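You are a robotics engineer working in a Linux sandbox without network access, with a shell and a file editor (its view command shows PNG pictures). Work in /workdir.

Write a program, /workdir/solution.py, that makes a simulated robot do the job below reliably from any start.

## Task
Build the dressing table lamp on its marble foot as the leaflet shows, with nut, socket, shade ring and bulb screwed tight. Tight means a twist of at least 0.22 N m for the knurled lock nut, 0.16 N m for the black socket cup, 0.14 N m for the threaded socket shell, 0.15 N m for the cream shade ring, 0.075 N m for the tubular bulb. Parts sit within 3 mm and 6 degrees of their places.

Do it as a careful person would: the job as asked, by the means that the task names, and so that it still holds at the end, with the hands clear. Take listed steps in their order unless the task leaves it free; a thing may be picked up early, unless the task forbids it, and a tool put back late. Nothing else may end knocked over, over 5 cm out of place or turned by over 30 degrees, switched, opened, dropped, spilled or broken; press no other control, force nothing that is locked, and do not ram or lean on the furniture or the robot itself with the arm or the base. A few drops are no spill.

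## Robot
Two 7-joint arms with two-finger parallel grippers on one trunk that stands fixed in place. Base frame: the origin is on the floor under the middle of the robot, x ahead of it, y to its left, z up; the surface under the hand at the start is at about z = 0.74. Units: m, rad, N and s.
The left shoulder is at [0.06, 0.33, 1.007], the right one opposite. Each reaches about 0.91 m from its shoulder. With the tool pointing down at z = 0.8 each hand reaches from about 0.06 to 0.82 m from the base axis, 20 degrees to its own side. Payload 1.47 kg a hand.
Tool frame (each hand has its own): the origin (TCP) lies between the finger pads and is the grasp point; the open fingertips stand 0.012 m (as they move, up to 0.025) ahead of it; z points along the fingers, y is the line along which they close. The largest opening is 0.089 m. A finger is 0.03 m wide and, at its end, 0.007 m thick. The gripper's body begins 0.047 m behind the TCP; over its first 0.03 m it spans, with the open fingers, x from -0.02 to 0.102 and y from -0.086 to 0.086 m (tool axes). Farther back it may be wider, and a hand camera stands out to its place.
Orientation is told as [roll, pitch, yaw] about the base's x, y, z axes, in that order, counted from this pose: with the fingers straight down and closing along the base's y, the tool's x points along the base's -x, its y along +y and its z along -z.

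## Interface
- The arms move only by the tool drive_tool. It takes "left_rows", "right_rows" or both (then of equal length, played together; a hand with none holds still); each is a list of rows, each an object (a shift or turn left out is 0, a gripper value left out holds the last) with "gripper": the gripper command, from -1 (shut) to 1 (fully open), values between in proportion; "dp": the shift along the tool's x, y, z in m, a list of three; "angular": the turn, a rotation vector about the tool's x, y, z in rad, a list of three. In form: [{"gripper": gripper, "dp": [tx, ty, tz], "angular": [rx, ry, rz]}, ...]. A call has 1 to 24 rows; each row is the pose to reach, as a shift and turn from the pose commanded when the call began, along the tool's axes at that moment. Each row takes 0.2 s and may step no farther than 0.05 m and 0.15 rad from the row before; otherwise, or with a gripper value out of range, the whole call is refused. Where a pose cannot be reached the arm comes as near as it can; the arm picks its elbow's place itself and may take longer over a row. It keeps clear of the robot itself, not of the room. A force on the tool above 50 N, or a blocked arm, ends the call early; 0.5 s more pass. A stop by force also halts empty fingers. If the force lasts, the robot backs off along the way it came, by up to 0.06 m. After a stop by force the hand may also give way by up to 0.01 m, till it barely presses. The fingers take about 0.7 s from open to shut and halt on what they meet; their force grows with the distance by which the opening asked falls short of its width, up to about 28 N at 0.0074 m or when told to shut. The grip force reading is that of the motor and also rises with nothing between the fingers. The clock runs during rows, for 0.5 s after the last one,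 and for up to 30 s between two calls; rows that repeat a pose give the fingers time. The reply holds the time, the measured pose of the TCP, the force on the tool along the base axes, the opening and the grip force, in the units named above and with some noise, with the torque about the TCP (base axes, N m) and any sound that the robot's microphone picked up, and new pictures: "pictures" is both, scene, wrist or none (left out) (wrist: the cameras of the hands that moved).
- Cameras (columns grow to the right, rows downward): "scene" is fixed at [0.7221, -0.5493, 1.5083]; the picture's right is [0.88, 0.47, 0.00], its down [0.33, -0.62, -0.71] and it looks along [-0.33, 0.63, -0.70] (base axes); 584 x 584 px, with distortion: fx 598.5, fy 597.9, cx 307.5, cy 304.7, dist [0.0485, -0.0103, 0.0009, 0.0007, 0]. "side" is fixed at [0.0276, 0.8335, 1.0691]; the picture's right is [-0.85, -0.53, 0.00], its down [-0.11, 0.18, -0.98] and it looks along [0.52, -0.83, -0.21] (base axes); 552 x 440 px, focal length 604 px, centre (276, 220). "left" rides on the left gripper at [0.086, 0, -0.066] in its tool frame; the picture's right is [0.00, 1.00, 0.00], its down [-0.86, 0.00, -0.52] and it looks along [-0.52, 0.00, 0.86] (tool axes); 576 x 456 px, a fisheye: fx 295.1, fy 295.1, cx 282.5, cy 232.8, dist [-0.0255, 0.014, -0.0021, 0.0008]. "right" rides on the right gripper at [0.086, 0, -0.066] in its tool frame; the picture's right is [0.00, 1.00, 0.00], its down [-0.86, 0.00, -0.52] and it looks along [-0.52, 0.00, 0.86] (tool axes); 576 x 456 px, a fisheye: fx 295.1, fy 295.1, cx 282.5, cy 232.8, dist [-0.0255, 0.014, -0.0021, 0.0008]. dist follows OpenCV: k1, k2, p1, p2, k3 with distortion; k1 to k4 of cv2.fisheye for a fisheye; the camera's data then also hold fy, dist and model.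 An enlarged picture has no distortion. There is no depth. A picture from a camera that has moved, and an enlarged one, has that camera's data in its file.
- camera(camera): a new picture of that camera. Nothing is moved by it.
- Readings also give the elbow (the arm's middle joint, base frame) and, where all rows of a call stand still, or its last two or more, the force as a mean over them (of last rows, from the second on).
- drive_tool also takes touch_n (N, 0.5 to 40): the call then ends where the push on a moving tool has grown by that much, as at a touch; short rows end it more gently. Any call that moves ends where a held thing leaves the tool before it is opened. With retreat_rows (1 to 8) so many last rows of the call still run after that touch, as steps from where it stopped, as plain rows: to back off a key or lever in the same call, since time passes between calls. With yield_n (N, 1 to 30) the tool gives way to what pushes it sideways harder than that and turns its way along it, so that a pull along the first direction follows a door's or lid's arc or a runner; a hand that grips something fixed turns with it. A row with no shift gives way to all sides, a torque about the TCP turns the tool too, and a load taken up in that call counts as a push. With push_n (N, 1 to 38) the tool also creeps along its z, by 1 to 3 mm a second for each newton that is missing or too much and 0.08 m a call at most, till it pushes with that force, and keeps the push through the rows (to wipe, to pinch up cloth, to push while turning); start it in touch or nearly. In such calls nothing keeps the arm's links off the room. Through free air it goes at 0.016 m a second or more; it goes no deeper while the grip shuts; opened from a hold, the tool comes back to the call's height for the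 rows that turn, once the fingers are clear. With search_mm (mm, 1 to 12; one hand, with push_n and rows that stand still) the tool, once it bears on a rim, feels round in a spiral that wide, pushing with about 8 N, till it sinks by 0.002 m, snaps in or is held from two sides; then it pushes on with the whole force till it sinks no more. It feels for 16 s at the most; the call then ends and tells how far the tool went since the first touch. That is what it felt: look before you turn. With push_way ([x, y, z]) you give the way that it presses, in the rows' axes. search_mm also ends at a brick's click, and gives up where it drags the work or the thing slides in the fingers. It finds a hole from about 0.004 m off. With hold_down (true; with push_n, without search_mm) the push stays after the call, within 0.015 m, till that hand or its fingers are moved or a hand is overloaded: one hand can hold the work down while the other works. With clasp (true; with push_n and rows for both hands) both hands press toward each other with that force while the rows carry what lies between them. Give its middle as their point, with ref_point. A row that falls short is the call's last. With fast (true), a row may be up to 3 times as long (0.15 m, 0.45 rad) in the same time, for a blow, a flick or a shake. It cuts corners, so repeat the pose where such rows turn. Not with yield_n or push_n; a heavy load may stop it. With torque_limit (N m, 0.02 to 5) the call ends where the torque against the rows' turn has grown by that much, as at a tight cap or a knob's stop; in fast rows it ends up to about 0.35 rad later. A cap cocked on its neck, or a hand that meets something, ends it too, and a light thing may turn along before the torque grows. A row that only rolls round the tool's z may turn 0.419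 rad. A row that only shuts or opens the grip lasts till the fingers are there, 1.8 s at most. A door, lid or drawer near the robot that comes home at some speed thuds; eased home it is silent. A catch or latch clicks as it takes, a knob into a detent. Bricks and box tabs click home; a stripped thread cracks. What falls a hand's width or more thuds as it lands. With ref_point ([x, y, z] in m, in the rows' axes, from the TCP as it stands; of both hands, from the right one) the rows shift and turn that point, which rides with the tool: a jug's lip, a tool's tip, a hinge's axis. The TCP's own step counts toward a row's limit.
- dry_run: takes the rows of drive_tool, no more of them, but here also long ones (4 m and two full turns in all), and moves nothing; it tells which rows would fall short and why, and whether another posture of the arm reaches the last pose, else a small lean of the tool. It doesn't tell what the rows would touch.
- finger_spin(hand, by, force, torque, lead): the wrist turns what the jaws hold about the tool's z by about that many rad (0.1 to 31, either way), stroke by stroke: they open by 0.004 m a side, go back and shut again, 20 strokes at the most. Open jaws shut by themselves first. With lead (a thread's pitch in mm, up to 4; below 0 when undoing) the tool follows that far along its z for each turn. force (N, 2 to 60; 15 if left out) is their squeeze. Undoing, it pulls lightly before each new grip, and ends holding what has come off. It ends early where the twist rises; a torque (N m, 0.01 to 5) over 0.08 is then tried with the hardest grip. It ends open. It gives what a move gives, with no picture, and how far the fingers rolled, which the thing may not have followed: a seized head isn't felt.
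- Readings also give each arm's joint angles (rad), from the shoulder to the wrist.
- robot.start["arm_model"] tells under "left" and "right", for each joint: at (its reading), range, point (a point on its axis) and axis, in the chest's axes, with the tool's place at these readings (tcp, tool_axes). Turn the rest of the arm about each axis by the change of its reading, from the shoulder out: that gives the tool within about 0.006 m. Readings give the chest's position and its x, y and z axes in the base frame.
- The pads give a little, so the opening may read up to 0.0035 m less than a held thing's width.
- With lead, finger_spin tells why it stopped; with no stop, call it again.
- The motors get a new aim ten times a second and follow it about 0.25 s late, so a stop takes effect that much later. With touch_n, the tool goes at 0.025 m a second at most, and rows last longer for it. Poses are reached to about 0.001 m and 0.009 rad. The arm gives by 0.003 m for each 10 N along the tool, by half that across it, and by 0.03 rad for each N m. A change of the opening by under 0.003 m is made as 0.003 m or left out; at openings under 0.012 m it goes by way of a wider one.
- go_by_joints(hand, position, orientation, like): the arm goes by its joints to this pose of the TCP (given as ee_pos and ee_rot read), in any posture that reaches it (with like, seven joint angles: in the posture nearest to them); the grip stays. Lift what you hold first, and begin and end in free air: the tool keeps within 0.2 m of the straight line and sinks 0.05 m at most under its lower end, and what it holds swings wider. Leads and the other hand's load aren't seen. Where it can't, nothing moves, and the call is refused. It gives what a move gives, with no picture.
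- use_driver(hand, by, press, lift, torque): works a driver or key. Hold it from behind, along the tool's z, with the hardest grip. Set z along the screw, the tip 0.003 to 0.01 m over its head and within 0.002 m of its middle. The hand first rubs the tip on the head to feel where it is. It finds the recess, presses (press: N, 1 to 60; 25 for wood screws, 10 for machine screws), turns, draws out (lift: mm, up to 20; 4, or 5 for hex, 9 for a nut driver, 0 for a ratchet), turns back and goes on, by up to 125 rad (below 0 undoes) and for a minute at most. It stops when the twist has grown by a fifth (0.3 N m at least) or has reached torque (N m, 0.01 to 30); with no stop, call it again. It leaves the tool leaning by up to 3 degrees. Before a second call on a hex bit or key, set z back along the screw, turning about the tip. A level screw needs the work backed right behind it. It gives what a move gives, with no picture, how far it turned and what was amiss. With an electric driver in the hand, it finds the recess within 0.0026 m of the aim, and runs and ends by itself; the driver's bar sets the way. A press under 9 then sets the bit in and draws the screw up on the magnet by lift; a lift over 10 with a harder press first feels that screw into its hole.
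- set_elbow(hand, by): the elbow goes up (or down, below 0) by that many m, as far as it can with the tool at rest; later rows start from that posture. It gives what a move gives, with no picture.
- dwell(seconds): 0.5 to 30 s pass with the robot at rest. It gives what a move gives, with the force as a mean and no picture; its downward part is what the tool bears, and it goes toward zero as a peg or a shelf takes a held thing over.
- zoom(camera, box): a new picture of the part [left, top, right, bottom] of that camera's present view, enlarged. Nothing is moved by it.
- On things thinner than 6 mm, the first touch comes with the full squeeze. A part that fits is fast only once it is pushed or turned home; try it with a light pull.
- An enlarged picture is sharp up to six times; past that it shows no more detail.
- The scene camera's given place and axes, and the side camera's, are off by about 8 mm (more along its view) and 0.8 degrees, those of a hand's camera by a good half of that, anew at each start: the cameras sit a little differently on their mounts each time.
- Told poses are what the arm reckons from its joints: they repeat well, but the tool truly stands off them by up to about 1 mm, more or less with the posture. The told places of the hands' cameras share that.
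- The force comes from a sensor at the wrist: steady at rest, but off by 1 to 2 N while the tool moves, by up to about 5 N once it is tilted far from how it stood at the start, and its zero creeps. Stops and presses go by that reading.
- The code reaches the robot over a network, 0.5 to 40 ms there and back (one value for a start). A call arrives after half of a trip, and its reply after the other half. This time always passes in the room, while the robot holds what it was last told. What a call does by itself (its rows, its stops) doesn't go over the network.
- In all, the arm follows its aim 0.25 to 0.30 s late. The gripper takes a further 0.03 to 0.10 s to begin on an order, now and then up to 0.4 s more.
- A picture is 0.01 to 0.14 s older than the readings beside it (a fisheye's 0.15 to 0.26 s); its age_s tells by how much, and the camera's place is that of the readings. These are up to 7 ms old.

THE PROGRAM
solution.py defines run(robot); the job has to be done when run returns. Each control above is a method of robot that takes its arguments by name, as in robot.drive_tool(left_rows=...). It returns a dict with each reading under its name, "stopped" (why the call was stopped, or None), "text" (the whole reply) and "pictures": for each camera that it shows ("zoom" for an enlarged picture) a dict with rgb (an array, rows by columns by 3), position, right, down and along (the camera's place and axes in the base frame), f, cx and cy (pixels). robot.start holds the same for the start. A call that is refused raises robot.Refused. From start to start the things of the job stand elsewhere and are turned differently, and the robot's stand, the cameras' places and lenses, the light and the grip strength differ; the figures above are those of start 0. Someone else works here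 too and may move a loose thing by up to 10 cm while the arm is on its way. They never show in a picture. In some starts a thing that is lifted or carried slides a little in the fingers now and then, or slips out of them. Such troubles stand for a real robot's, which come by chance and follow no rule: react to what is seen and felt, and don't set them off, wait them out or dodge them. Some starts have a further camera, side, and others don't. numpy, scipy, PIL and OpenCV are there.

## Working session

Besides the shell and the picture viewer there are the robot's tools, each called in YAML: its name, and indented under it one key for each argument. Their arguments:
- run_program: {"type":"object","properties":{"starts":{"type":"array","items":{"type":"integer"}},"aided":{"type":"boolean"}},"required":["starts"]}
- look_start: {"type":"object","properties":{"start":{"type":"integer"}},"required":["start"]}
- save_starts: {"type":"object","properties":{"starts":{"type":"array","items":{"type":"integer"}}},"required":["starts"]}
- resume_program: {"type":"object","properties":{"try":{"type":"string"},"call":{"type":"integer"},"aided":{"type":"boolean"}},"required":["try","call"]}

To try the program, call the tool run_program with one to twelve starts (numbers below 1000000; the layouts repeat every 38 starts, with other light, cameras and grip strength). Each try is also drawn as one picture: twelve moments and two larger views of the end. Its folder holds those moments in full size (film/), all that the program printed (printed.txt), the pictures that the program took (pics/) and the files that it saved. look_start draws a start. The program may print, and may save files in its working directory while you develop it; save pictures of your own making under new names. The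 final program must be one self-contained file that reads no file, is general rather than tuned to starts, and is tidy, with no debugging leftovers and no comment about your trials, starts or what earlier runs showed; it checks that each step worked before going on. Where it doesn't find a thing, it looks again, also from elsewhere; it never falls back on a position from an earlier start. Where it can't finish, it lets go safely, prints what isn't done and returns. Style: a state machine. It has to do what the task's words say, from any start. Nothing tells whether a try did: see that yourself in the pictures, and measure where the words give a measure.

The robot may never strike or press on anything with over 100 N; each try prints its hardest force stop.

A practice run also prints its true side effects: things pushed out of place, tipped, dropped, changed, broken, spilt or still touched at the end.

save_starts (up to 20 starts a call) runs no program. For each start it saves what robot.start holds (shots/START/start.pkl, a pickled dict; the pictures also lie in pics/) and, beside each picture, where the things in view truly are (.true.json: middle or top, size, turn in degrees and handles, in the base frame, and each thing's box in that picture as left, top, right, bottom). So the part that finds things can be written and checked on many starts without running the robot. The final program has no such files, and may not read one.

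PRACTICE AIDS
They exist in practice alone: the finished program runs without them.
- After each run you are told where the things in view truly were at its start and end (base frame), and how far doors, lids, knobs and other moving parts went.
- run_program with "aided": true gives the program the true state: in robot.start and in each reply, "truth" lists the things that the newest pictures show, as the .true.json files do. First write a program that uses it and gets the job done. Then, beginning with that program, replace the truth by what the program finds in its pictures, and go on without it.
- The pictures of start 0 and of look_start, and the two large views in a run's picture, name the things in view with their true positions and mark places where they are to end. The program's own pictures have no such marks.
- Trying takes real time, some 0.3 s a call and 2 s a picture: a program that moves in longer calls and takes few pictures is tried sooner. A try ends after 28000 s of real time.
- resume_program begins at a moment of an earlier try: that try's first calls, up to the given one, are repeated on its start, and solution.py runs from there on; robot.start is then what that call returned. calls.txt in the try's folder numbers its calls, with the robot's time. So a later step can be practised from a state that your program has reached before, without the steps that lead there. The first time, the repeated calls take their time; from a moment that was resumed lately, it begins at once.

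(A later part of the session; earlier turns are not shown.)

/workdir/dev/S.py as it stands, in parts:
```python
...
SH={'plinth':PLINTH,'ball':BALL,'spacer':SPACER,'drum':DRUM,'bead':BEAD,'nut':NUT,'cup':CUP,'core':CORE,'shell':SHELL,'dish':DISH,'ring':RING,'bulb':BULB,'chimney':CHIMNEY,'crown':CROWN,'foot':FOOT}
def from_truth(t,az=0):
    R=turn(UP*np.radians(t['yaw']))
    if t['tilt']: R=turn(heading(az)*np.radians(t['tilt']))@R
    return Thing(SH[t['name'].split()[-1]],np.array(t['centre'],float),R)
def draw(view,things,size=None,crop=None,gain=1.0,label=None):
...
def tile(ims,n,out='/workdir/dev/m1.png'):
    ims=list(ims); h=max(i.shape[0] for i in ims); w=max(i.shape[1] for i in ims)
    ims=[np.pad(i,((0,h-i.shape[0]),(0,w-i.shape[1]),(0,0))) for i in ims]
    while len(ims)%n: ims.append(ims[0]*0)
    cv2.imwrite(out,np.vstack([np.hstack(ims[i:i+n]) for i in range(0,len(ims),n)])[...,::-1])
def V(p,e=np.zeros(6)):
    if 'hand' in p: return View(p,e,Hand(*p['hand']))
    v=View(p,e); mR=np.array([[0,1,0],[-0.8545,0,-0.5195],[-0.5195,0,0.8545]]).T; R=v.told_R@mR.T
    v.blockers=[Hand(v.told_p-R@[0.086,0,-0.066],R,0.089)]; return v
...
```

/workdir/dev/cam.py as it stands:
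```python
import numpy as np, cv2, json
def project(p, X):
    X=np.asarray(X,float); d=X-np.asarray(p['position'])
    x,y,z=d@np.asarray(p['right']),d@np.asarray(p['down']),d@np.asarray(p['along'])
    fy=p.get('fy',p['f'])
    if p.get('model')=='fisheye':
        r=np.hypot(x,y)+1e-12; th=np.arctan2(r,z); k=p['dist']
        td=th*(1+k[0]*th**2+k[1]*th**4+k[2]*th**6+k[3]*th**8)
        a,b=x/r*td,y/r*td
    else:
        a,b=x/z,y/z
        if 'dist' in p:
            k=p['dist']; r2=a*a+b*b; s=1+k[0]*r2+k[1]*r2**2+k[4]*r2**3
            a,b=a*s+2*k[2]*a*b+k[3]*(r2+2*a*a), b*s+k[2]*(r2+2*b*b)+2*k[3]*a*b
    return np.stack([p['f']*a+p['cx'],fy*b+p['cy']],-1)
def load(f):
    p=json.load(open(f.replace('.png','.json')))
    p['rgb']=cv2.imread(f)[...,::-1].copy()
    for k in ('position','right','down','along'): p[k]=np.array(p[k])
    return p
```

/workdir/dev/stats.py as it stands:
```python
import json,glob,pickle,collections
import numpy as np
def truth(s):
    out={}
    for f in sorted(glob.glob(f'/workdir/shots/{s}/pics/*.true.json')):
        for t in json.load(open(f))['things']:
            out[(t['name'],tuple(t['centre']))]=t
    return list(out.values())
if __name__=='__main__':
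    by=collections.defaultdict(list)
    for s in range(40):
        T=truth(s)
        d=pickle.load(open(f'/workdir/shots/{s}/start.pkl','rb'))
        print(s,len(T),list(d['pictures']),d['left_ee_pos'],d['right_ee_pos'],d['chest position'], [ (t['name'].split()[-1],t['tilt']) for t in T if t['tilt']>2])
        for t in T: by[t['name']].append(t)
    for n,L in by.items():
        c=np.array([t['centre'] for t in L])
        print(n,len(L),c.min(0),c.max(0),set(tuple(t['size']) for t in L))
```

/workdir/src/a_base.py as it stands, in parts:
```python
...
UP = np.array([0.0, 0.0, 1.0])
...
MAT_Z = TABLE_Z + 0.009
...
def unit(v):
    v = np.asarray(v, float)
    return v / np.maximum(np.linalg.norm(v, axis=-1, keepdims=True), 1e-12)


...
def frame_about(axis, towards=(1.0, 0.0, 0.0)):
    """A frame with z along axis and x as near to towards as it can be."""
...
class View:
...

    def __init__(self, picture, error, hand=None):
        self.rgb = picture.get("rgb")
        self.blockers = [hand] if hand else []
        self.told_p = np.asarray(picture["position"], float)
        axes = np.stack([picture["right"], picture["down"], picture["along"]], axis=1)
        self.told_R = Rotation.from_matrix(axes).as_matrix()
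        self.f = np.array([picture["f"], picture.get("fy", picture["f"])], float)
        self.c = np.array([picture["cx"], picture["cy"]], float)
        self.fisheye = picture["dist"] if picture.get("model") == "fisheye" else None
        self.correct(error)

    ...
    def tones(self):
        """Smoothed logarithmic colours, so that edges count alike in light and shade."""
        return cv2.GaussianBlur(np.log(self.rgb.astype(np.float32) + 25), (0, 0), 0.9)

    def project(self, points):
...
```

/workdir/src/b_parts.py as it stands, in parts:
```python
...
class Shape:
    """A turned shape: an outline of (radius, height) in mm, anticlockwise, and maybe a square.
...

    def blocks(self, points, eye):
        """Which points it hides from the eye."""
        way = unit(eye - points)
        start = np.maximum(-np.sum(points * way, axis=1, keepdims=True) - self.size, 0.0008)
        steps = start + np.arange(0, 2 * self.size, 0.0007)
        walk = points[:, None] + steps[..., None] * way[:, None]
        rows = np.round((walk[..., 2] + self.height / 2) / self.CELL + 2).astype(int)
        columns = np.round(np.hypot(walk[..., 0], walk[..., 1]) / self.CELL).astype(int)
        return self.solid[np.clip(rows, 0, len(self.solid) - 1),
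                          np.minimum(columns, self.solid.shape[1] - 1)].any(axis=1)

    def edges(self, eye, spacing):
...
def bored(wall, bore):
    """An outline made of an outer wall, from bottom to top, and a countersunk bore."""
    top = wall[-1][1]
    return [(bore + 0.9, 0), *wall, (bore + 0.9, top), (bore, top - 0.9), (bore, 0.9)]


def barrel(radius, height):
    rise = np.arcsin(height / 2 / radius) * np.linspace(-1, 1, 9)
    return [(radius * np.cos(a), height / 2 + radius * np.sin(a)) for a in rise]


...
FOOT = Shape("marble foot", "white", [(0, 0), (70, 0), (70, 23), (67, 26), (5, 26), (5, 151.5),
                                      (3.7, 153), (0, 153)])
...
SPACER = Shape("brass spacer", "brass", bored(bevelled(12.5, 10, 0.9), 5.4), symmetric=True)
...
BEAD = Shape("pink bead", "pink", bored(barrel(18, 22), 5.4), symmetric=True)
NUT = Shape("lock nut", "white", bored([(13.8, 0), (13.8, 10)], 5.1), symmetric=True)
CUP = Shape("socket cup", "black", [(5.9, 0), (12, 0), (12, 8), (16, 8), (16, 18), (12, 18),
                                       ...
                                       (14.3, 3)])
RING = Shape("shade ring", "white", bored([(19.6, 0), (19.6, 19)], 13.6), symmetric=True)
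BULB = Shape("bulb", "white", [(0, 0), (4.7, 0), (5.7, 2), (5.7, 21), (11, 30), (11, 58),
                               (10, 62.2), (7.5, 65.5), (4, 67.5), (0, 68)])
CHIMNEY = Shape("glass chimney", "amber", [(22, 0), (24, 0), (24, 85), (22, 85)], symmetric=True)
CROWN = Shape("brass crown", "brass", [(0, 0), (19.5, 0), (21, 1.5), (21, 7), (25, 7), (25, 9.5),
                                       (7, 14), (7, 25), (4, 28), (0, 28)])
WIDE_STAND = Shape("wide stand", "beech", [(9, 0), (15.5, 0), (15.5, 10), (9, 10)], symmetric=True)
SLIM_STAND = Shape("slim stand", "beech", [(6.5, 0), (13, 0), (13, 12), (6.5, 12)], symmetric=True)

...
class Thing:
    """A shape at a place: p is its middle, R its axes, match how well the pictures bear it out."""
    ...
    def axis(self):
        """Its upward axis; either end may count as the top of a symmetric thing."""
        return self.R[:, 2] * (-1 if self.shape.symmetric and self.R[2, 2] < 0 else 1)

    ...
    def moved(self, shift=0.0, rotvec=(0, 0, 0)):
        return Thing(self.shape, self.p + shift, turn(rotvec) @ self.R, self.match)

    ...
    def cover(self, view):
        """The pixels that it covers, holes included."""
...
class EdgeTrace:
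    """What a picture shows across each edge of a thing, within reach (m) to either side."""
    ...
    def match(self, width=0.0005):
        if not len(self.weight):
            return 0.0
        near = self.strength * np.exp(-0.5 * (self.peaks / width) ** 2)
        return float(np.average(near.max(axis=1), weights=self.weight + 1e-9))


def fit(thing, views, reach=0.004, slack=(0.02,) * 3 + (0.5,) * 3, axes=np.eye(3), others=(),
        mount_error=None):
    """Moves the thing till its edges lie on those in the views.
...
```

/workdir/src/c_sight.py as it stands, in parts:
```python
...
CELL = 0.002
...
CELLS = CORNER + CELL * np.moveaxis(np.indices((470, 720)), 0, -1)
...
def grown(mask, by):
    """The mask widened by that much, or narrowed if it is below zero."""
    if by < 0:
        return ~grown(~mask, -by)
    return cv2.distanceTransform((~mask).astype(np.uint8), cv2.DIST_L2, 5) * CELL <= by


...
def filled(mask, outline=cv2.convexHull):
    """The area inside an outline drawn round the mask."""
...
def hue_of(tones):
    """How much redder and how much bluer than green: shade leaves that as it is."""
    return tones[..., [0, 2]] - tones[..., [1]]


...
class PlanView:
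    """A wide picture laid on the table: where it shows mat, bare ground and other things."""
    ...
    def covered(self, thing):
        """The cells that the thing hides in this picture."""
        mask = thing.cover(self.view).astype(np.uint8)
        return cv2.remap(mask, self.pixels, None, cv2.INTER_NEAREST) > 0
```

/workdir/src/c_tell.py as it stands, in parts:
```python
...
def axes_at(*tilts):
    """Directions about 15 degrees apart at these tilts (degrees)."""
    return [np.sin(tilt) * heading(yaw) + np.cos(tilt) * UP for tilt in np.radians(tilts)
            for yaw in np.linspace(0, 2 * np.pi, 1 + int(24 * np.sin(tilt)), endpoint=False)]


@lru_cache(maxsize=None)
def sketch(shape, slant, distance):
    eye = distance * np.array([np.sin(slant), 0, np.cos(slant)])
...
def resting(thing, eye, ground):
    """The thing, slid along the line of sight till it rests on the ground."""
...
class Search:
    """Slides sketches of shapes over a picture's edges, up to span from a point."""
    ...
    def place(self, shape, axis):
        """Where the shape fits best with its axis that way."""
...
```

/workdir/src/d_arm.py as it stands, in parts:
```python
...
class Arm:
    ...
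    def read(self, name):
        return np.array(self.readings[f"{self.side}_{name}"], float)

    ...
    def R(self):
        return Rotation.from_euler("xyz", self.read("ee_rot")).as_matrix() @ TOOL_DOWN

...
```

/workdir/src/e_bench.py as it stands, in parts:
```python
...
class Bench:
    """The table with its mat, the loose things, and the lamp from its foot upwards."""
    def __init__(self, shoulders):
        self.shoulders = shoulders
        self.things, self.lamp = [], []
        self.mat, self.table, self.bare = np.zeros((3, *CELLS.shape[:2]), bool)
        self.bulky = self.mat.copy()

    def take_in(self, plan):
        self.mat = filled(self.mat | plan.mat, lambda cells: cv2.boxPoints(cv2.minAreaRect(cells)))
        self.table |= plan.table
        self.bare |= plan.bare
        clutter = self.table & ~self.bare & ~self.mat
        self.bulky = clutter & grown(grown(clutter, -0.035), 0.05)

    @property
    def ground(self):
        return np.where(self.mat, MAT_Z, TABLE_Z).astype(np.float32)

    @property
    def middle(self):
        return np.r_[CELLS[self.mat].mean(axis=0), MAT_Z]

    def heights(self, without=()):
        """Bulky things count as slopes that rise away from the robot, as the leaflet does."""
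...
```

View /workdir/dev/m1.png

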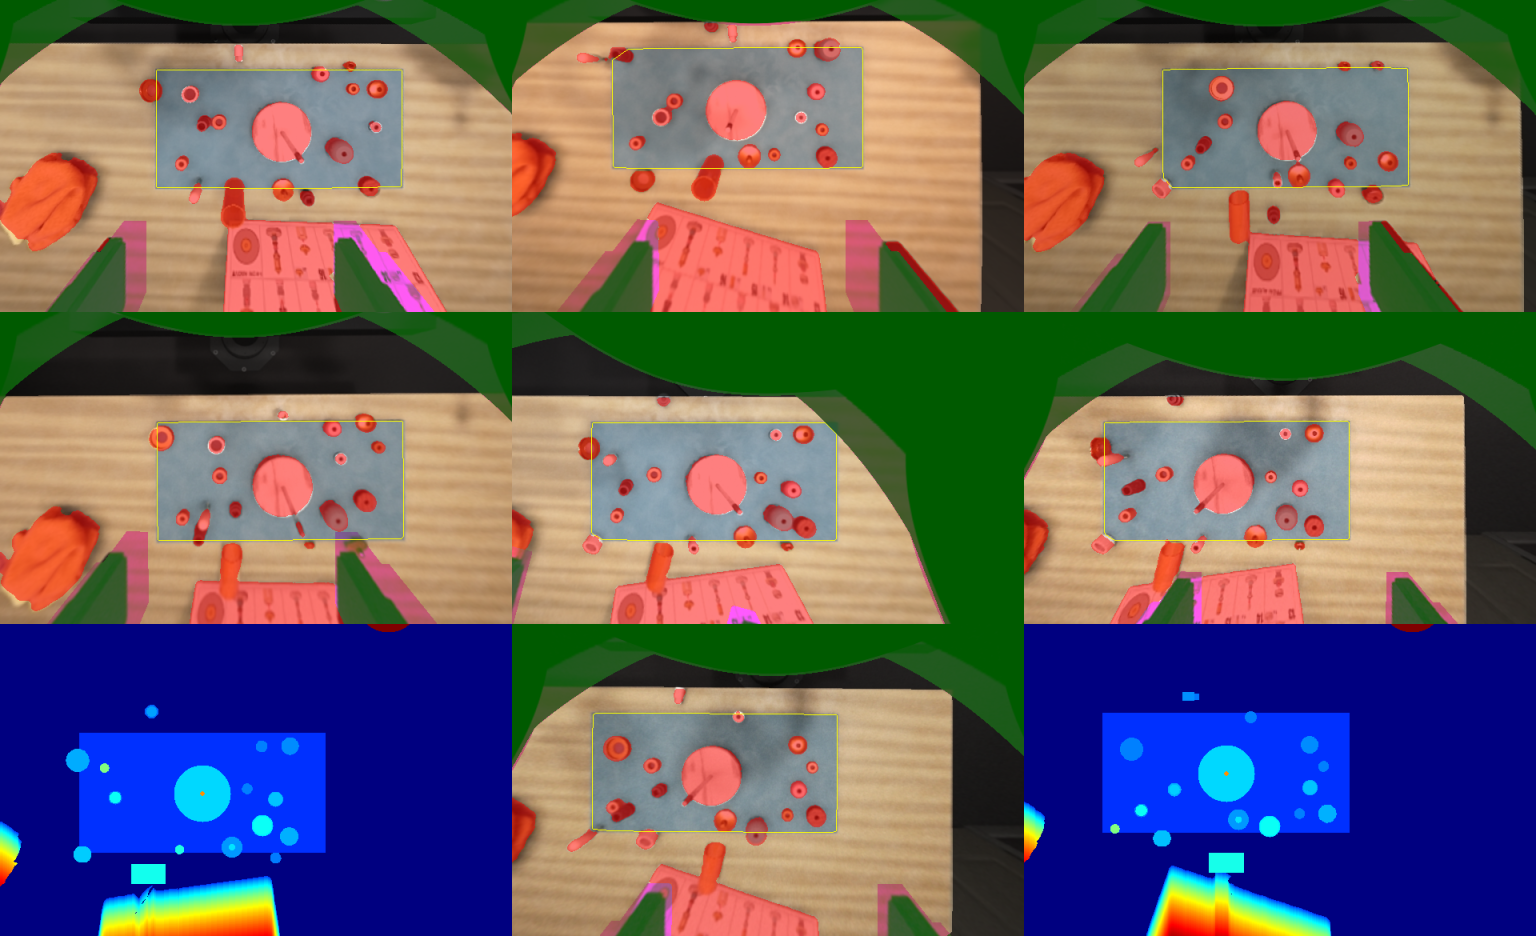

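```bash
cd /workdir && sed -i 's/grown(grown(clutter, -0.035), 0.05)/grown(grown(clutter, -0.035), 0.04)/' src/e_bench.py && cat >> src/c_tell.py <<'EOF'


def best_spin(thing, views, others=()):
    """The thing, turned about its axis so that its square fits best."""
    if thing.shape.square is None:
        return thing
    spins = [thing.moved(0, thing.R[:, 2] * angle) for angle in np.radians(np.arange(0, 90, 6))]
    return max(spins, key=lambda spin: sum(EdgeTrace(spin, view, 0.0015, others).match()
                                           for view in views))


def refine(thing, view, ground, others=()):
    """Fits a thing to one picture, on the footing that it rests on the ground."""
    level = abs(thing.R[2, 2]) > 0.999
    sight = frame_about(unit(view.p - thing.p))
    for reach in (0.004, 0.002):
        thing = resting(thing, view.p, ground)
        if reach < 0.004:
            thing = best_spin(thing, [view], others)
        slack = (0.02, 0.02, 0.0002) + ((1e-5,) * 3 if level else (0.3,) * 3)
        thing = fit(thing, [view], reach, slack, sight, others)
    return thing
EOF
cat > dev/rec.py <<'EOF'
from S import *
def cases(runs):
    for d in runs:
        D=pickle.load(open(d+'/data.pkl','rb')); s=D['start']; B=Bench([]); Ps={}
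        for side in('right','left'):
            Ps[side]=PlanView(V(D['wide_'+side],D['err_'+side])); B.take_in(Ps[side])
        B.lamp=[Thing(FOOT,D['foot_left'])]
        yield s,D,B,Ps,[t for t in truth(s%38) if 'lamp' not in t['name']]
def looks(th,v):
    m=th.cover(v); t=v.tones[m]; h=hue_of(t); return np.r_[np.median(h,0),np.median(t[:,1])]
EOF
cat > dev/t11.py <<'EOF'
from rec import *
ALL=list(SH.values())[:-1]+[WIDE_STAND,SLIM_STAND]
rows=[]
for s,D,B,Ps,T in cases(sorted(glob.glob('/workdir/runs/014_start[16]'))+['/workdir/runs/014_start18','/workdir/runs/014_start24']):
    G=B.ground
    for side in('right','left'):
        for seed,p in D['zooms_'+side]:
            v=V(p,D['err_'+side]); t0=time.time(); seed=seed+(v.p-seed)*0.012/(v.p-seed)[2]; S=Search(v,seed,0.025,0.05)
            c=sorted((S.place(sh,a) for sh in ALL for a in ([UP] if sh.symmetric else [UP,-UP])),key=lambda t:-t.match)
            t1=time.time(); f=sorted((refine(x,v,G) for x in c[:8]),key=lambda t:-t.match)
            near=min(T,key=lambda t:np.linalg.norm(np.cross(np.array(t['centre'])-v.p,unit(seed-v.p)))); d=np.linalg.norm(np.cross(np.array(near['centre'])-v.p,unit(seed-v.p)))
            nm=lambda t:t.shape.name.split()[-1][:5]+('v' if t.R[2,2]<0 else '')
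            if s in(1,24): print(s,side[0],'%-7s t%3d d%2d far%d'%(near['name'].split()[-1],near['tilt'],d*1000,S.far*100),'|',' '.join('%s %.2f'%(nm(x),x.match) for x in c[:2]),'|',' '.join('%s %.2f'%(nm(x),x.match) for x in f[:3]),'e%.1f'%(1000*np.linalg.norm(f[0].p-near['centre'])),(looks(f[0],v)-np.r_[Ps[side].cast,0]).round(2))
print(t1-t0,time.time()-t1)
EOF
cd dev && python3 t11.py
```

```text
1 r dish    t 18 d 2 far46 | dish 0.51 ball 0.48 | crownv 0.39 dishv 0.37 crown 0.37 e13.6 [ 0.14 -0.4   4.58]
1 r chimney t 90 d26 far51 | crown 0.31 plint 0.27 | crown 0.32 stand 0.28 plint 0.28 e23.7 [ 0.25 -0.5   4.93]
1 r crown   t  0 d 6 far52 | crown 0.64 crownv 0.46 | crown 0.82 crownv 0.37 bead 0.34 e1.5 [ 0.13 -0.53  5.06]
1 r ring    t 21 d 2 far53 | plint 0.47 plintv 0.46 | plintv 0.48 plint 0.41 ring 0.39 e1.5 [-0.02 -0.03  5.27]
1 r shell   t  0 d74 far43 | stand 0.68 bulb 0.51 | stand 0.59 bulb 0.50 cupv 0.49 e75.9 [ 0.05 -0.19  5.41]
1 r shell   t  0 d59 far48 | stand 0.60 nut 0.56 | stand 0.67 nut 0.47 space 0.34 e76.7 [ 0.06 -0.2   5.31]
1 r spacer  t  0 d 1 far48 | space 0.74 stand 0.64 | space 0.71 stand 0.44 core 0.38 e1.6 [ 0.08 -0.47  4.97]
1 r shell   t  0 d 3 far45 | shell 0.60 bulb 0.45 | shell 0.68 nut 0.48 bulb 0.44 e1.1 [-0.07  0.04  4.34]
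1 r bulb    t  0 d 4 far44 | bulb 0.58 space 0.52 | bulb 0.75 space 0.41 bulbv 0.35 e1.3 [-0.02 -0.06  5.36]
1 r core    t  0 d 7 far51 | core 0.58 space 0.51 | core 0.69 corev 0.53 space 0.39 e1.0 [-0.04 -0.01  5.05]
1 r cup     t180 d 6 far41 | cupv 0.51 nut 0.51 | cupv 0.64 cup 0.53 stand 0.48 e1.8 [-0.04  0.03  4.94]
1 r chimney t 90 d17 far53 | crown 0.30 plint 0.27 | crown 0.33 plint 0.27 plintv 0.27 e23.7 [ 0.25 -0.5   4.92]
1 l chimney t 90 d15 far60 | ball 0.33 crown 0.32 | stand 0.36 space 0.34 nut 0.34 e35.6 [ 0.26 -0.45  4.97]
1 l ball    t  0 d 0 far48 | ball 0.64 drum 0.47 | ball 0.80 drum 0.45 plintv 0.41 e1.0 [-0.65  0.02  5.12]
1 l crown   t  0 d 6 far50 | crown 0.66 crownv 0.46 | crown 0.86 crownv 0.42 bead 0.38 e1.0 [ 0.16 -0.54  5.09]
1 l drum    t  0 d 1 far49 | drum 0.69 plintv 0.59 | drum 0.85 plintv 0.60 crownv 0.57 e1.4 [ 0.18 -0.11  4.84]
1 l plinth  t  0 d 2 far43 | plint 0.74 plintv 0.73 | plint 0.76 plintv 0.63 bulbv 0.52 e1.2 [ 0.14 -0.47  4.87]
1 l bead    t  0 d 1 far45 | bead 0.70 stand 0.52 | bead 0.86 nut 0.41 cupv 0.41 e1.1 [0.12 0.07 5.26]
1 l spacer  t  0 d 0 far44 | space 0.74 stand 0.63 | space 0.79 core 0.61 stand 0.48 e0.8 [ 0.01 -0.21  5.3 ]
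1 l nut     t  0 d 1 far42 | nut 0.67 stand 0.66 | stand 0.60 nut 0.55 bulb 0.47 e1.5 [-0.06  0.03  5.63]
1 l core    t  0 d11 far56 | core 0.55 space 0.48 | core 0.71 corev 0.53 space 0.42 e1.2 [-0.02 -0.01  5.14]
1 l chimney t 90 d37 far58 | crown 0.33 plint 0.29 | stand 0.36 space 0.34 ball 0.31 e35.6 [ 0.26 -0.45  5.03]
1 l cup     t180 d 4 far50 | cupv 0.57 space 0.56 | cupv 0.55 cup 0.45 space 0.40 e0.2 [-0.02  0.02  4.71]
1 l spacer  t 25 d 3 far52 | space 0.48 stand 0.45 | space 0.43 stand 0.38 cup 0.34 e8.6 [ 0.15 -0.41  4.62]
24 r dish    t  0 d 2 far44 | dish 0.80 dishv 0.75 | dish 0.87 dishv 0.66 crown 0.63 e1.3 [ 0.01 -0.24  5.32]
24 r ball    t  0 d 2 far55 | ball 0.64 drum 0.49 | ball 0.70 drum 0.39 plintv 0.32 e2.2 [-0.69  0.02  5.12]
24 r chimney t 90 d21 far55 | crown 0.28 crownv 0.27 | crown 0.29 ball 0.28 stand 0.28 e22.3 [ 0.27 -0.54  4.95]
24 r crown   t  0 d 4 far51 | crown 0.70 crownv 0.50 | crown 0.80 crownv 0.40 bead 0.37 e1.9 [ 0.13 -0.51  5.01]
24 r ring    t 18 d 2 far51 | plintv 0.47 plint 0.47 | plintv 0.49 plint 0.48 bead 0.42 e5.2 [-0.02 -0.03  5.2 ]
24 r shell   t  0 d 6 far49 | stand 0.63 shell 0.61 | shell 0.70 stand 0.70 nut 0.51 e1.5 [-0.06  0.04  4.15]
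24 r cup     t  0 d61 far44 | stand 0.67 bulb 0.50 | stand 0.58 bulb 0.53 cupv 0.51 e62.5 [ 0.05 -0.18  5.28]
24 r cup     t  0 d 3 far46 | cupv 0.47 stand 0.46 | cup 0.71 cupv 0.60 stand 0.44 e1.6 [-0.04  0.03  4.8 ]
24 r bulb    t  0 d15 far55 | bulb 0.46 space 0.40 | bulb 0.63 space 0.37 stand 0.31 e1.5 [-0.01 -0.08  5.16]
24 r nut     t  0 d 2 far45 | nut 0.65 stand 0.61 | nut 0.48 stand 0.45 cupv 0.31 e2.2 [-0.05  0.01  5.54]
24 r core    t 90 d 3 far42 | bulb 0.56 bulbv 0.45 | bulb 0.41 core 0.28 bulbv 0.27 e23.4 [-0.03 -0.01  5.46]
24 r shell   t  0 d37 far49 | stand 0.62 nut 0.54 | stand 0.70 nut 0.50 cupv 0.39 e32.5 [ 0.06 -0.2   5.14]
24 r ball    t  0 d24 far53 | ball 0.51 crownv 0.44 | ball 0.71 drum 0.40 crownv 0.33 e2.2 [-0.69  0.02  5.04]
24 r chimney t 90 d12 far57 | ball 0.29 crown 0.25 | ball 0.29 crown 0.27 dishv 0.24 e21.9 [ 0.27 -0.54  4.95]
24 r chimney t 90 d21 far56 | crown 0.29 ball 0.28 | crown 0.29 ball 0.27 dishv 0.25 e22.3 [ 0.27 -0.54  4.91]
24 l crown   t  0 d 5 far49 | crown 0.71 crownv 0.50 | crown 0.87 crownv 0.42 bead 0.37 e0.3 [ 0.15 -0.52  4.98]
24 l ball    t  0 d 1 far49 | ball 0.63 drum 0.49 | ball 0.71 drum 0.44 plintv 0.38 e0.5 [-0.7   0.02  5.03]
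24 l chimney t 90 d29 far54 | crown 0.38 crownv 0.38 | crownv 0.36 crown 0.36 drum 0.35 e45.8 [ 0.23 -0.41  4.95]
24 l drum    t  0 d 3 far49 | drum 0.68 plintv 0.59 | drum 0.83 plintv 0.58 crownv 0.55 e1.2 [ 0.17 -0.11  4.72]
24 l plinth  t  0 d 0 far42 | plint 0.77 plintv 0.72 | plint 0.73 plintv 0.60 ring 0.50 e1.3 [ 0.12 -0.46  4.91]
24 l bead    t  0 d 1 far45 | bead 0.71 nut 0.52 | bead 0.84 ring 0.41 nut 0.40 e1.1 [0.22 0.07 5.11]
24 l cup     t  0 d 4 far52 | cup 0.60 cupv 0.57 | cup 0.73 cupv 0.59 stand 0.47 e1.5 [-0.03  0.04  4.44]
24 l spacer  t  0 d 1 far48 | space 0.70 stand 0.59 | space 0.78 core 0.46 stand 0.45 e0.6 [ 0.12 -0.48  4.87]
24 l spacer  t  0 d 1 far44 | space 0.75 stand 0.65 | space 0.73 core 0.50 stand 0.46 e1.2 [ 0.02 -0.25  5.19]
24 l core    t 90 d 8 far47 | nut 0.34 stand 0.33 | nut 0.24 stand 0.23 plint 0.21 e11.1 [-0.02 -0.02  5.41]
24 l nut     t  0 d 1 far42 | stand 0.72 nut 0.72 | stand 0.56 nut 0.49 bulb 0.42 e1.6 [-0.04  0.02  5.57]
24 l chimney t 90 d11 far56 | crown 0.38 plint 0.36 | crown 0.36 plint 0.33 cup 0.32 e25.0 [ 0.25 -0.46  5.  ]
0.05739450454711914 0.28325438499450684
```

```bash
cd /workdir && cat > dev/t12.py <<'EOF'
from rec import *
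RUNS=['/workdir/runs/014_start%d'%s for s in(1,6,18,24)]
items={'wide':[],'slim':[],'nut':[]}; ims=[]
for s,D,B,Ps,T in cases(RUNS):
    G=B.ground; c=CELLS[B.mat]; print(s,'mat',c.min(0)-D['foot_left'][:2],c.max(0)-D['foot_left'][:2])
    for side in('right','left'):
        for seed,p in D['zooms_'+side]:
            v=V(p,D['err_'+side]); seed=seed+(v.p-seed)*0.008/(v.p-seed)[2]
            near=min(np.linalg.norm(np.cross(np.array(t['centre'])-v.p,unit(seed-v.p))) for t in T)
            S=Search(v,seed,0.008,0.03); f=max((refine(S.place(sh,UP),v,G) for sh in(WIDE_STAND,SLIM_STAND)),key=lambda t:t.match)
            if near>0.03 and f.match>0.5: items[f.shape.name[:4]].append((f,[v])); print(f.shape.name,f.p-D['foot_left'])
        for t,vs in D['close_'+side]:
            if 'nut' in t['name'] and not t['tilt']:
                vs=[V(p,D['err_'+side]) for p in vs]; items['nut'].append((fit(from_truth(t),vs,0.004),vs))
def score(k,outline):
    sh=Shape('x','x',outline); return np.mean([fit(Thing(sh,np.r_[t.p[:2],t.p[2]-t.shape.height/2+sh.height/2]),vs,0.002,(0.02,0.02,0.0003)+(1e-5,)*3).match for t,vs in items[k]])
for k,x,mk in(('wide',[15.5,10,9],lambda r,h,b:[(b,0),(r,0),(r,h),(b,h)]),('slim',[13,12,6.5],lambda r,h,b:[(b,0),(r,0),(r,h),(b,h)]),('nut',[13.8,10,5.5],lambda r,h,b:[(b,0),(r,0),(r,h),(b,h)])):
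    x=np.array(x,float); best=score(k,mk(*x)); print(k,best)
    for st in(1,0.4,0.2):
        for i in range(3):
            for sg in(1,-1):
                while True:
                    y=x.copy(); y[i]+=sg*st; sc=score(k,mk(*y))
                    if sc>best+0.002: x,best=y,sc
                    else: break
    print(k,x,best)
    for t,vs in items[k][:2]: ims.append(draw(vs[0],[t],size=330,crop=0.022,gain=1.2))
tile(ims,6)
EOF
cd dev && python3 t12.py
```

```text
1 mat [-0.1501 -0.3071] [0.1479 0.3069]
wide stand [-0.0181 -0.1492 -0.0715]
slim stand [ 0.0833 -0.2403 -0.0705]
6 mat [-0.1488 -0.3079] [0.1472 0.3081]
wide stand [-0.0193 -0.1478 -0.0715]
slim stand [ 0.0826 -0.2382 -0.0705]
18 mat [-0.152 -0.308] [0.146 0.306]
wide stand [-0.0224 -0.1487 -0.0715]
slim stand [ 0.0796 -0.2389 -0.0705]
24 mat [-0.1512 -0.31  ] [0.1468 0.306 ]
wide stand [-0.0189 -0.1515 -0.0715]
wide 0.5884895915563737
wide [16.1 11.   9. ] 0.9007976007446789
slim 0.6788499876121614
slim [13.  15.   6.5] 0.8909240990696338
nut 0.5436414265749907
nut [13.6  9.2  5.5] 0.5729897650835707
```

View /workdir/dev/m1.png

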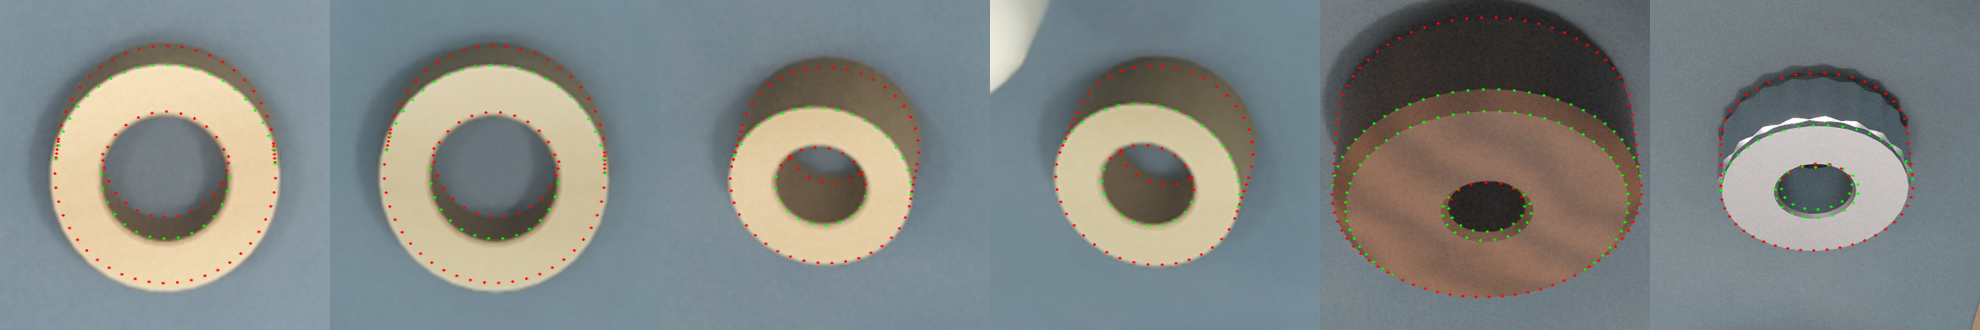

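```bash
cd /workdir && cat > dev/t12.py <<'EOF'
from rec import *
RUNS=['/workdir/runs/014_start%d'%s for s in(1,6,18,24)]
items={'nut':[],'ring':[]}; col={}
for s,D,B,Ps,T in cases(RUNS):
    G=B.ground
    for side in('right','left'):
        for t,vs in D['close_'+side]:
            k=t['name'].split()[-1]; vs=[V(p,D['err_'+side]) for p in vs]
            if k=='nut' and not t['tilt']: items[k].append((fit(from_truth(t),vs,0.004),vs))
        for seed,p in D['zooms_'+side]:
            v=V(p,D['err_'+side])
            for t in T:
                k=t['name'].split()[-1]
                if k in items and not t['tilt'] and np.linalg.norm(np.cross(np.array(t['centre'])-v.p,unit(seed-v.p)))<0.02: items[k].append((refine(from_truth(t),v,G),[v]))
def score(k,outline):
    sh=Shape('x','x',outline); return np.mean([fit(Thing(sh,t.p),vs,0.002,(0.02,0.02,0.0003)+(1e-5,)*3).match for t,vs in items[k]])
for k,x,h in(('nut',[13.6,13.8,5.2,0.5],10),('ring',[19.3,19.6,13.6,0.9],19)):
    mk=lambda r1,r2,b,c:[(b+c,0),(r2,0),(r1,h),(b+c,h),(b,h-c),(b,c)]
    x=np.array(x,float); best=score(k,mk(*x)); print(k,len(items[k]),best,score(k,SH[k].outline*1000+[0,h/2]))
    for st in(0.4,0.2):
        for i in range(4):
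            for sg in(1,-1):
                while True:
                    y=x.copy(); y[i]+=sg*st; sc=score(k,mk(*y)) if y[3]>0 else 0
                    if sc>best+0.002: x,best=y,sc
                    else: break
    print(k,x,best)
EOF
cd dev && python3 t12.py
```

```text
nut 11 0.7028758054461354 0.6085107636428184
nut [13.4 13.   5.4  0.3] 0.7722554594668627
ring 2 0.7322931887819054 0.7428054448627853
ring [19.7 19.6 14.   0.1] 0.8246128895759819
```

```bash
cd /workdir && python3 - <<'EOF'
s=open('src/b_parts.py').read()
s=s.replace('''        start = np.maximum(-np.sum(points * way, axis=1, keepdims=True) - self.size, 0.0008)
        steps = start + np.arange(0, 2 * self.size, 0.0007)
        walk = points[:, None] + steps[..., None] * way[:, None]
''','''        hidden = np.linalg.norm(np.cross(points, way), axis=1) < self.size
        points, way = points[hidden], way[hidden]
        start = np.maximum(-np.sum(points * way, axis=1, keepdims=True) - self.size, 0.0008)
        steps = start + np.arange(0, 2 * self.size, 0.0007)
        walk = points[:, None] + steps[..., None] * way[:, None]
''')
s=s.replace('''        return self.solid[np.clip(rows, 0, len(self.solid) - 1),
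                          np.minimum(columns, self.solid.shape[1] - 1)].any(axis=1)
''','''        hidden[hidden] = self.solid[np.clip(rows, 0, len(self.solid) - 1),
                                    np.minimum(columns, self.solid.shape[1] - 1)].any(axis=1)
        return hidden
''')
s=s.replace('''NUT = Shape("lock nut", "white", bored([(13.8, 0), (13.8, 10)], 5.1), symmetric=True)''','''NUT = Shape("lock nut", "steel", tube(5.5, 13.3, 10), symmetric=True)''')
s=s.replace('bored([(19.6, 0), (19.6, 19)], 13.6)','tube(14, 19.6, 19)')
s=s.replace('[(22, 0), (24, 0), (24, 85), (22, 85)]','tube(22, 24, 85)')
s=s.replace('[(9, 0), (15.5, 0), (15.5, 10), (9, 10)]','tube(9, 16.1, 11)').replace('[(6.5, 0), (13, 0), (13, 12), (6.5, 12)]','tube(6.5, 13, 15)')
s=s.replace('''def barrel(''','''def tube(bore, radius, height):
    return [(bore, 0), (radius, 0), (radius, height), (bore, height)]


def barrel(''')
s=s.replace('''        return float(np.average(near.max(axis=1), weights=self.weight + 1e-9))''','''        return float(np.average(near.max(axis=1), weights=self.weight + 1e-9)
                     * min(1.0, self.share_seen / 0.4))''')
open('src/b_parts.py','w').write(s)

s=open('src/e_bench.py').read()
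s=s.replace('''        self.mat = filled(self.mat | plan.mat, lambda cells: cv2.boxPoints(cv2.minAreaRect(cells)))
''','''        self.mat_seen |= plan.mat
        self.mat = filled(self.mat_seen, lambda cells: cv2.boxPoints(cv2.minAreaRect(cells)))
''')
s=s.replace('''        self.mat, self.table, self.bare = np.zeros((3, *CELLS.shape[:2]), bool)
        self.bulky = self.mat.copy()
''','''        self.mat_seen, self.mat, self.table, self.bare, self.bulky = np.zeros(
            (5, *CELLS.shape[:2]), bool)
''')
open('src/e_bench.py','w').write(s)
EOF
cat >> src/c_tell.py <<'EOF'


def colour_seen(thing, view):
    """Its middling hue in the picture, and how much lighter it is than its surroundings."""
    sight = frame_about(unit(thing.p - view.p))
    across = np.linspace(-1, 1, 21) * thing.shape.size
    behind = thing.p + np.array(list(product(across, across, across[-1:]))) @ sight.T
    tones = cv2.remap(view.tones, view.project(behind)[None].astype(np.float32), None,
                      cv2.INTER_LINEAR, borderMode=cv2.BORDER_REPLICATE)[0]
    on = thing.blocks(behind, view.p)
    return np.r_[np.median(hue_of(tones[on]), axis=0) - view.cast,
                 np.median(tones[on, 1]) - np.median(tones[~on, 1])]


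def off_colour(thing, view):
    """By how many spreads its colour in the picture lies outside the range of its material."""
    middle, spread = COLOURS[thing.shape.colour]
    return max(0.0, np.linalg.norm((colour_seen(thing, view) - middle) / spread) - 1)


def recognise(view, point, shapes, axes, ground, others=(), span=0.03):
    """The likeliest of these shapes near the point, each with its axis along one of the axes."""
    search = Search(view, point, span, max(shape.size for shape in shapes))
    guesses = []
    for shape in shapes:
        placed = [search.place(shape, axis) for axis in axes
                  if axis[2] > -0.01 or not shape.symmetric]
        guesses += sorted(placed, key=lambda thing: -thing.match)[:5]
    guesses.sort(key=lambda thing: 0.1 * off_colour(thing, view) - thing.match)
    found = [refine(guess, view, ground, others) for guess in guesses[:4 + len(axes) // 25]]
    for thing in found:
        thing.match -= 0.15 * off_colour(thing, view)
    return sorted(found, key=lambda thing: -thing.match)
EOF
python3 - <<'EOF'
s=open('/workdir/src/c_tell.py').read()
s=s.replace('''@lru_cache(maxsize=None)
def sketch''','''STANDING, ANY_WAY = [UP, -UP], axes_at(*range(0, 181, 15))
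COLOURS = {"brass": ((0.1, -0.42, 0.0), (0.17, 0.28, 2.0)),
           "teal": ((-0.6, 0.02, 0.0), (0.35, 0.15, 2.0)),
           "walnut": ((0.15, -0.08, -0.4), (0.15, 0.12, 1.0)),
           "pink": ((0.2, 0.06, 0.2), (0.17, 0.09, 1.0)),
           "steel": ((-0.05, 0.02, 0.0), (0.11, 0.1, 2.0)),
           "black": ((-0.04, 0.03, -0.6), (0.09, 0.09, 0.9)),
           "white": ((-0.03, -0.03, 0.35), (0.1, 0.11, 0.7)),
           "amber": ((0.24, -0.45, 0.0), (0.15, 0.25, 1.0)),
           "beech": ((0.06, -0.19, 0.3), (0.09, 0.09, 1.0))}


@lru_cache(maxsize=None)
def sketch''')
open('/workdir/src/c_tell.py','w').write(s)
s=open('/workdir/src/e_bench.py').read()
s=s.replace('''    @property
    def ground(self):''','''    def missing(self, expected):
        """Those of the expected shapes whose place is not known."""
        left = list(expected)
        for thing in self.things:
            if thing.shape in left:
                left.remove(thing.shape)
        return left

    def forget_moved(self, plan):
        """Drops the things in whose place the picture shows bare ground."""
        def is_gone(thing):
            cells = plan.covered(thing)
            return cells.any() and plan.bare[cells].mean() > 0.5

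        self.things = [thing for thing in self.things if not is_gone(thing)]

    def identify(self, plan, zoom, expected):
        """Looks closely at each patch of the plan view that no known thing accounts for."""
        def accounted_for():
            return grown(np.any([self.bulky, *map(plan.covered, self.things + self.lamp)], axis=0),
                         0.004)

        depth = cv2.distanceTransform((plan.odd & ~accounted_for() & grown(self.mat, 0.25)).astype(
            np.uint8), cv2.DIST_L2, 5) * CELL
        patches_seen = []
        while depth.max() > 0.005 and len(patches_seen) < 30 and self.missing(expected):
            cell = np.unravel_index(depth.argmax(), depth.shape)
            depth[np.linalg.norm(CELLS - CELLS[cell], axis=2) < 0.035] = 0
            point = np.r_[CELLS[cell], MAT_Z]
            point += 0.012 * (plan.view.p - point) / (plan.view.p - point)[2]
            patches_seen.append((cell, point, zoom(point, 0.075)))
        for axes, least in ((STANDING, 0.67), (ANY_WAY, 0.5)):
            shapes, done = list(dict.fromkeys(self.missing(expected))), accounted_for()
            found = [thing for cell, point, view in patches_seen if shapes and not done[cell]
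                     for thing in recognise(view, point, shapes, axes, self.ground,
                                            self.things + self.lamp)]
            for thing in sorted(found, key=lambda thing: -thing.match):
                if (thing.match > least and thing.shape in self.missing(expected)
                        and not any(thing.overlaps(other) for other in self.things)):
                    self.things.append(thing)

    @property
    def ground(self):''')
open('/workdir/src/e_bench.py','w').write(s)
s=open('/workdir/src/b_parts.py').read()
s=s.replace('''    def blocks(self, points, eye):
        return self.shape''','''    def overlaps(self, other):
        slim = [min(thing.shape.radius, thing.shape.height / 2) for thing in (self, other)]
        return np.linalg.norm(self.p - other.p) < max(sum(slim), 0.018)

    def blocks(self, points, eye):
        return self.shape''')
open('/workdir/src/b_parts.py','w').write(s)
s=open('/workdir/src/a_base.py').read()
s=s.replace('''error, hand=None):
''','''error, hand=None, cast=0.0):
''').replace('''        self.blockers = [hand]''','''        self.cast = cast
        self.blockers = [hand]''')
open('/workdir/src/a_base.py','w').write(s)
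EOF
cat > dev/t13.py <<'EOF'
from rec import *
EXP=list(SH.values())[:-1]+[SPACER,WIDE_STAND,SLIM_STAND]
col={}
for s,D,B,Ps,T in cases(['/workdir/runs/014_start%d'%s for s in(1,6,18,24)]):
    t0=time.time()
    for side in('right','left'):
        vs=[(seed,V(p,D['err_'+side])) for seed,p in D['zooms_'+side]]
        for _,v in vs: v.cast=Ps[side].cast
        def zoom(pt,r): return min(vs,key=lambda x:np.linalg.norm(np.cross(x[0]-x[1].p,unit(pt-x[1].p))))[1]
        n=len(B.things); B.identify(Ps[side],zoom,EXP)
        for th in B.things[n:]: col.setdefault(th.shape.name,[]).append(colour_seen(th,zoom(th.p,0)).round(2).tolist())
    print('start',s,'missing',[m.name for m in B.missing(EXP)],round(time.time()-t0))
    for th in B.things:
        c=[t for t in T if SH[t['name'].split()[-1]] is th.shape]
        if not c: continue
        t=min(c,key=lambda t:np.linalg.norm(th.p-t['centre'])); e=1000*np.linalg.norm(th.p-t['centre'])
        if t['tilt'] or e>2.5 or th.tilt>0.03 or th.match<0.65: print('  %-14s m%.2f e%.1f tilt %.0f / %d'%(th.shape.name,th.match,e,np.degrees(th.tilt),t['tilt']))
for k,v in col.items(): print(k,v)
EOF
cd dev && python3 t13.py
```

```text
start 1 missing [] 40
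  lock nut       m0.82 e501.1 tilt 48 / 0
  glass chimney  m0.77 e1.2 tilt 90 / 90
  shade ring     m0.77 e2.0 tilt 20 / 21
  gallery dish   m0.72 e1.1 tilt 19 / 18
  walnut drum    m0.68 e3.3 tilt 5 / 0
  socket cup     m0.65 e1.8 tilt 179 / 180
  brass spacer   m0.54 e58.5 tilt 48 / 25
  brass plinth   m0.52 e441.8 tilt 100 / 0
start 6 missing [] 18
  socket shell   m0.71 e1.9 tilt 97 / 96
  socket cup     m0.60 e0.6 tilt 179 / 180
start 18 missing [] 23
  brass spacer   m0.74 e3.1 tilt 0 / 0
  teal ball      m0.72 e2.9 tilt 0 / 0
  lock nut       m0.67 e3.5 tilt 0 / 0
  brass spacer   m0.77 e210.1 tilt 45 / 0
  walnut drum    m0.76 e5.2 tilt 24 / 23
  porcelain core m0.69 e2.9 tilt 92 / 90
  bulb           m0.61 e1.3 tilt 0 / 0
start 24 missing [] 18
  glass chimney  m0.82 e2.6 tilt 90 / 90
  shade ring     m0.80 e1.3 tilt 18 / 18
  porcelain core m0.72 e1.1 tilt 89 / 90
  bulb           m0.63 e38.5 tilt 42 / 0
  brass spacer   m0.56 e243.2 tilt 50 / 0
  brass plinth   m0.54 e323.8 tilt 96 / 0
wide stand [[0.06, -0.2, 0.52], [0.06, -0.19, 0.51], [0.06, -0.18, 0.51], [0.06, -0.19, 0.51]]
slim stand [[0.06, -0.2, 0.35], [0.06, -0.2, 0.4], [0.07, -0.19, 0.45], [0.06, -0.2, 0.41]]
brass crown [[0.14, -0.53, -0.05], [0.14, -0.54, 0.08], [0.07, -0.33, 0.44], [0.13, -0.51, 0.05]]
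pink bead [[0.23, 0.07, 0.11], [0.22, 0.07, 0.31], [0.17, 0.06, 0.24], [0.22, 0.07, 0.28]]
teal ball [[-0.67, 0.03, 0.29], [-0.67, 0.03, 0.11], [-0.69, 0.03, 0.13], [-0.69, 0.02, 0.15]]
bulb [[-0.02, -0.06, 0.5], [-0.02, -0.06, 0.27], [0.0, -0.09, 0.14], [-0.01, -0.08, 0.4]]
brass spacer [[0.08, -0.5, 0.35], [-0.03, -0.02, 0.28], [0.13, -0.47, -0.11], [0.09, -0.4, 0.36], [0.14, -0.51, -0.03], [-0.02, -0.01, 0.0], [0.13, -0.48, -0.11], [-0.02, -0.02, 0.25]]
porcelain core [[-0.04, -0.01, 0.07], [-0.02, -0.01, 0.66], [-0.02, -0.0, 0.43], [-0.03, -0.01, 0.41]]
socket shell [[-0.06, 0.04, -0.59], [-0.02, 0.02, -0.68], [-0.03, 0.03, -0.01], [-0.06, 0.04, -0.63]]
lock nut [[-0.02, -0.02, 0.3], [-0.03, 0.0, 0.62], [-0.03, 0.02, 0.28], [-0.05, 0.01, 0.74]]
glass chimney [[0.25, -0.49, -0.11], [0.29, -0.3, -0.47], [0.17, -0.22, -0.43], [0.26, -0.5, -0.07]]
shade ring [[-0.02, -0.03, 0.31], [-0.04, -0.01, 0.2], [-0.03, -0.01, 0.18], [-0.02, -0.03, 0.22]]
gallery dish [[0.14, -0.41, -0.33], [0.07, -0.33, 0.58], [-0.02, -0.17, 0.49], [0.04, -0.28, 0.59]]
walnut drum [[0.17, -0.11, -0.17], [0.15, -0.1, -0.1], [0.22, -0.17, -0.35], [0.17, -0.11, -0.08]]
socket cup [[-0.04, 0.03, 0.06], [-0.04, 0.02, 0.52], [-0.02, 0.03, 0.21], [-0.04, 0.03, -0.12]]
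brass plinth [[0.24, -0.5, -0.03], [0.11, -0.47, 0.01], [0.12, -0.47, 0.02], [0.25, -0.54, -0.11]]
```

```bash
cd /workdir
cat > dev/t13.py <<'EOF'
from rec import *
EXP=list(SH.values())[:-1]+[SPACER,WIDE_STAND,SLIM_STAND]
ims=[]
for s,D,B,Ps,T in cases(sys.argv[1:] or ['/workdir/runs/014_start%d'%s for s in(1,18,24)]):
    t0=time.time(); where={}
    for side in('right','left'):
        vs=[(seed,V(p,D['err_'+side])) for seed,p in D['zooms_'+side]]
        for _,v in vs: v.cast=Ps[side].cast
        def zoom(pt,r): return min(vs,key=lambda x:np.linalg.norm(np.cross(x[0]-x[1].p,unit(pt-x[1].p))))[1]
        n=len(B.things); B.identify(Ps[side],zoom,EXP)
        for th in B.things[n:]: where[th]=zoom(th.p,0)
    print('start',s,'missing',[m.name for m in B.missing(EXP)],round(time.time()-t0))
    for th in B.things:
        c=[t for t in T if SH[t['name'].split()[-1]] is th.shape]
        if not c: continue
        t=min(c,key=lambda t:np.linalg.norm(th.p-t['centre'])); e=1000*np.linalg.norm(th.p-t['centre'])
        if e>4 or abs(np.degrees(th.tilt)-t['tilt'])>4:
            print('  %-14s m%.2f e%.1f tilt %.0f / %d'%(th.shape.name,th.match,e,np.degrees(th.tilt),t['tilt']),th.p)
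            ims.append(draw(where[th],[th],size=300,crop=0.06,label='%d %s'%(s,th.shape.name)))
if ims: tile(ims,5)
EOF
cd dev && python3 t13.py
```

```text
start 1 missing [] 37
  lock nut       m0.82 e501.1 tilt 48 / 0 [ 0.8004 -0.3189  0.7532]
  walnut drum    m0.68 e3.3 tilt 5 / 0 [0.6497 0.0791 0.7594]
  brass spacer   m0.54 e58.5 tilt 48 / 25 [0.755  0.0196 0.752 ]
  brass plinth   m0.52 e441.8 tilt 100 / 0 [ 0.7034 -0.2581  0.761 ]
start 18 missing [] 40
  brass spacer   m0.77 e210.1 tilt 45 / 0 [0.6513 0.163  0.7521]
  walnut drum    m0.76 e5.2 tilt 24 / 23 [0.5442 0.1167 0.7574]
start 24 missing [] 27
  bulb           m0.63 e38.5 tilt 42 / 0 [ 0.6613 -0.4328  0.7684]
  brass spacer   m0.56 e243.2 tilt 50 / 0 [ 0.784  -0.1025  0.7524]
  brass plinth   m0.54 e323.8 tilt 96 / 0 [ 0.6765 -0.1257  0.7611]
```

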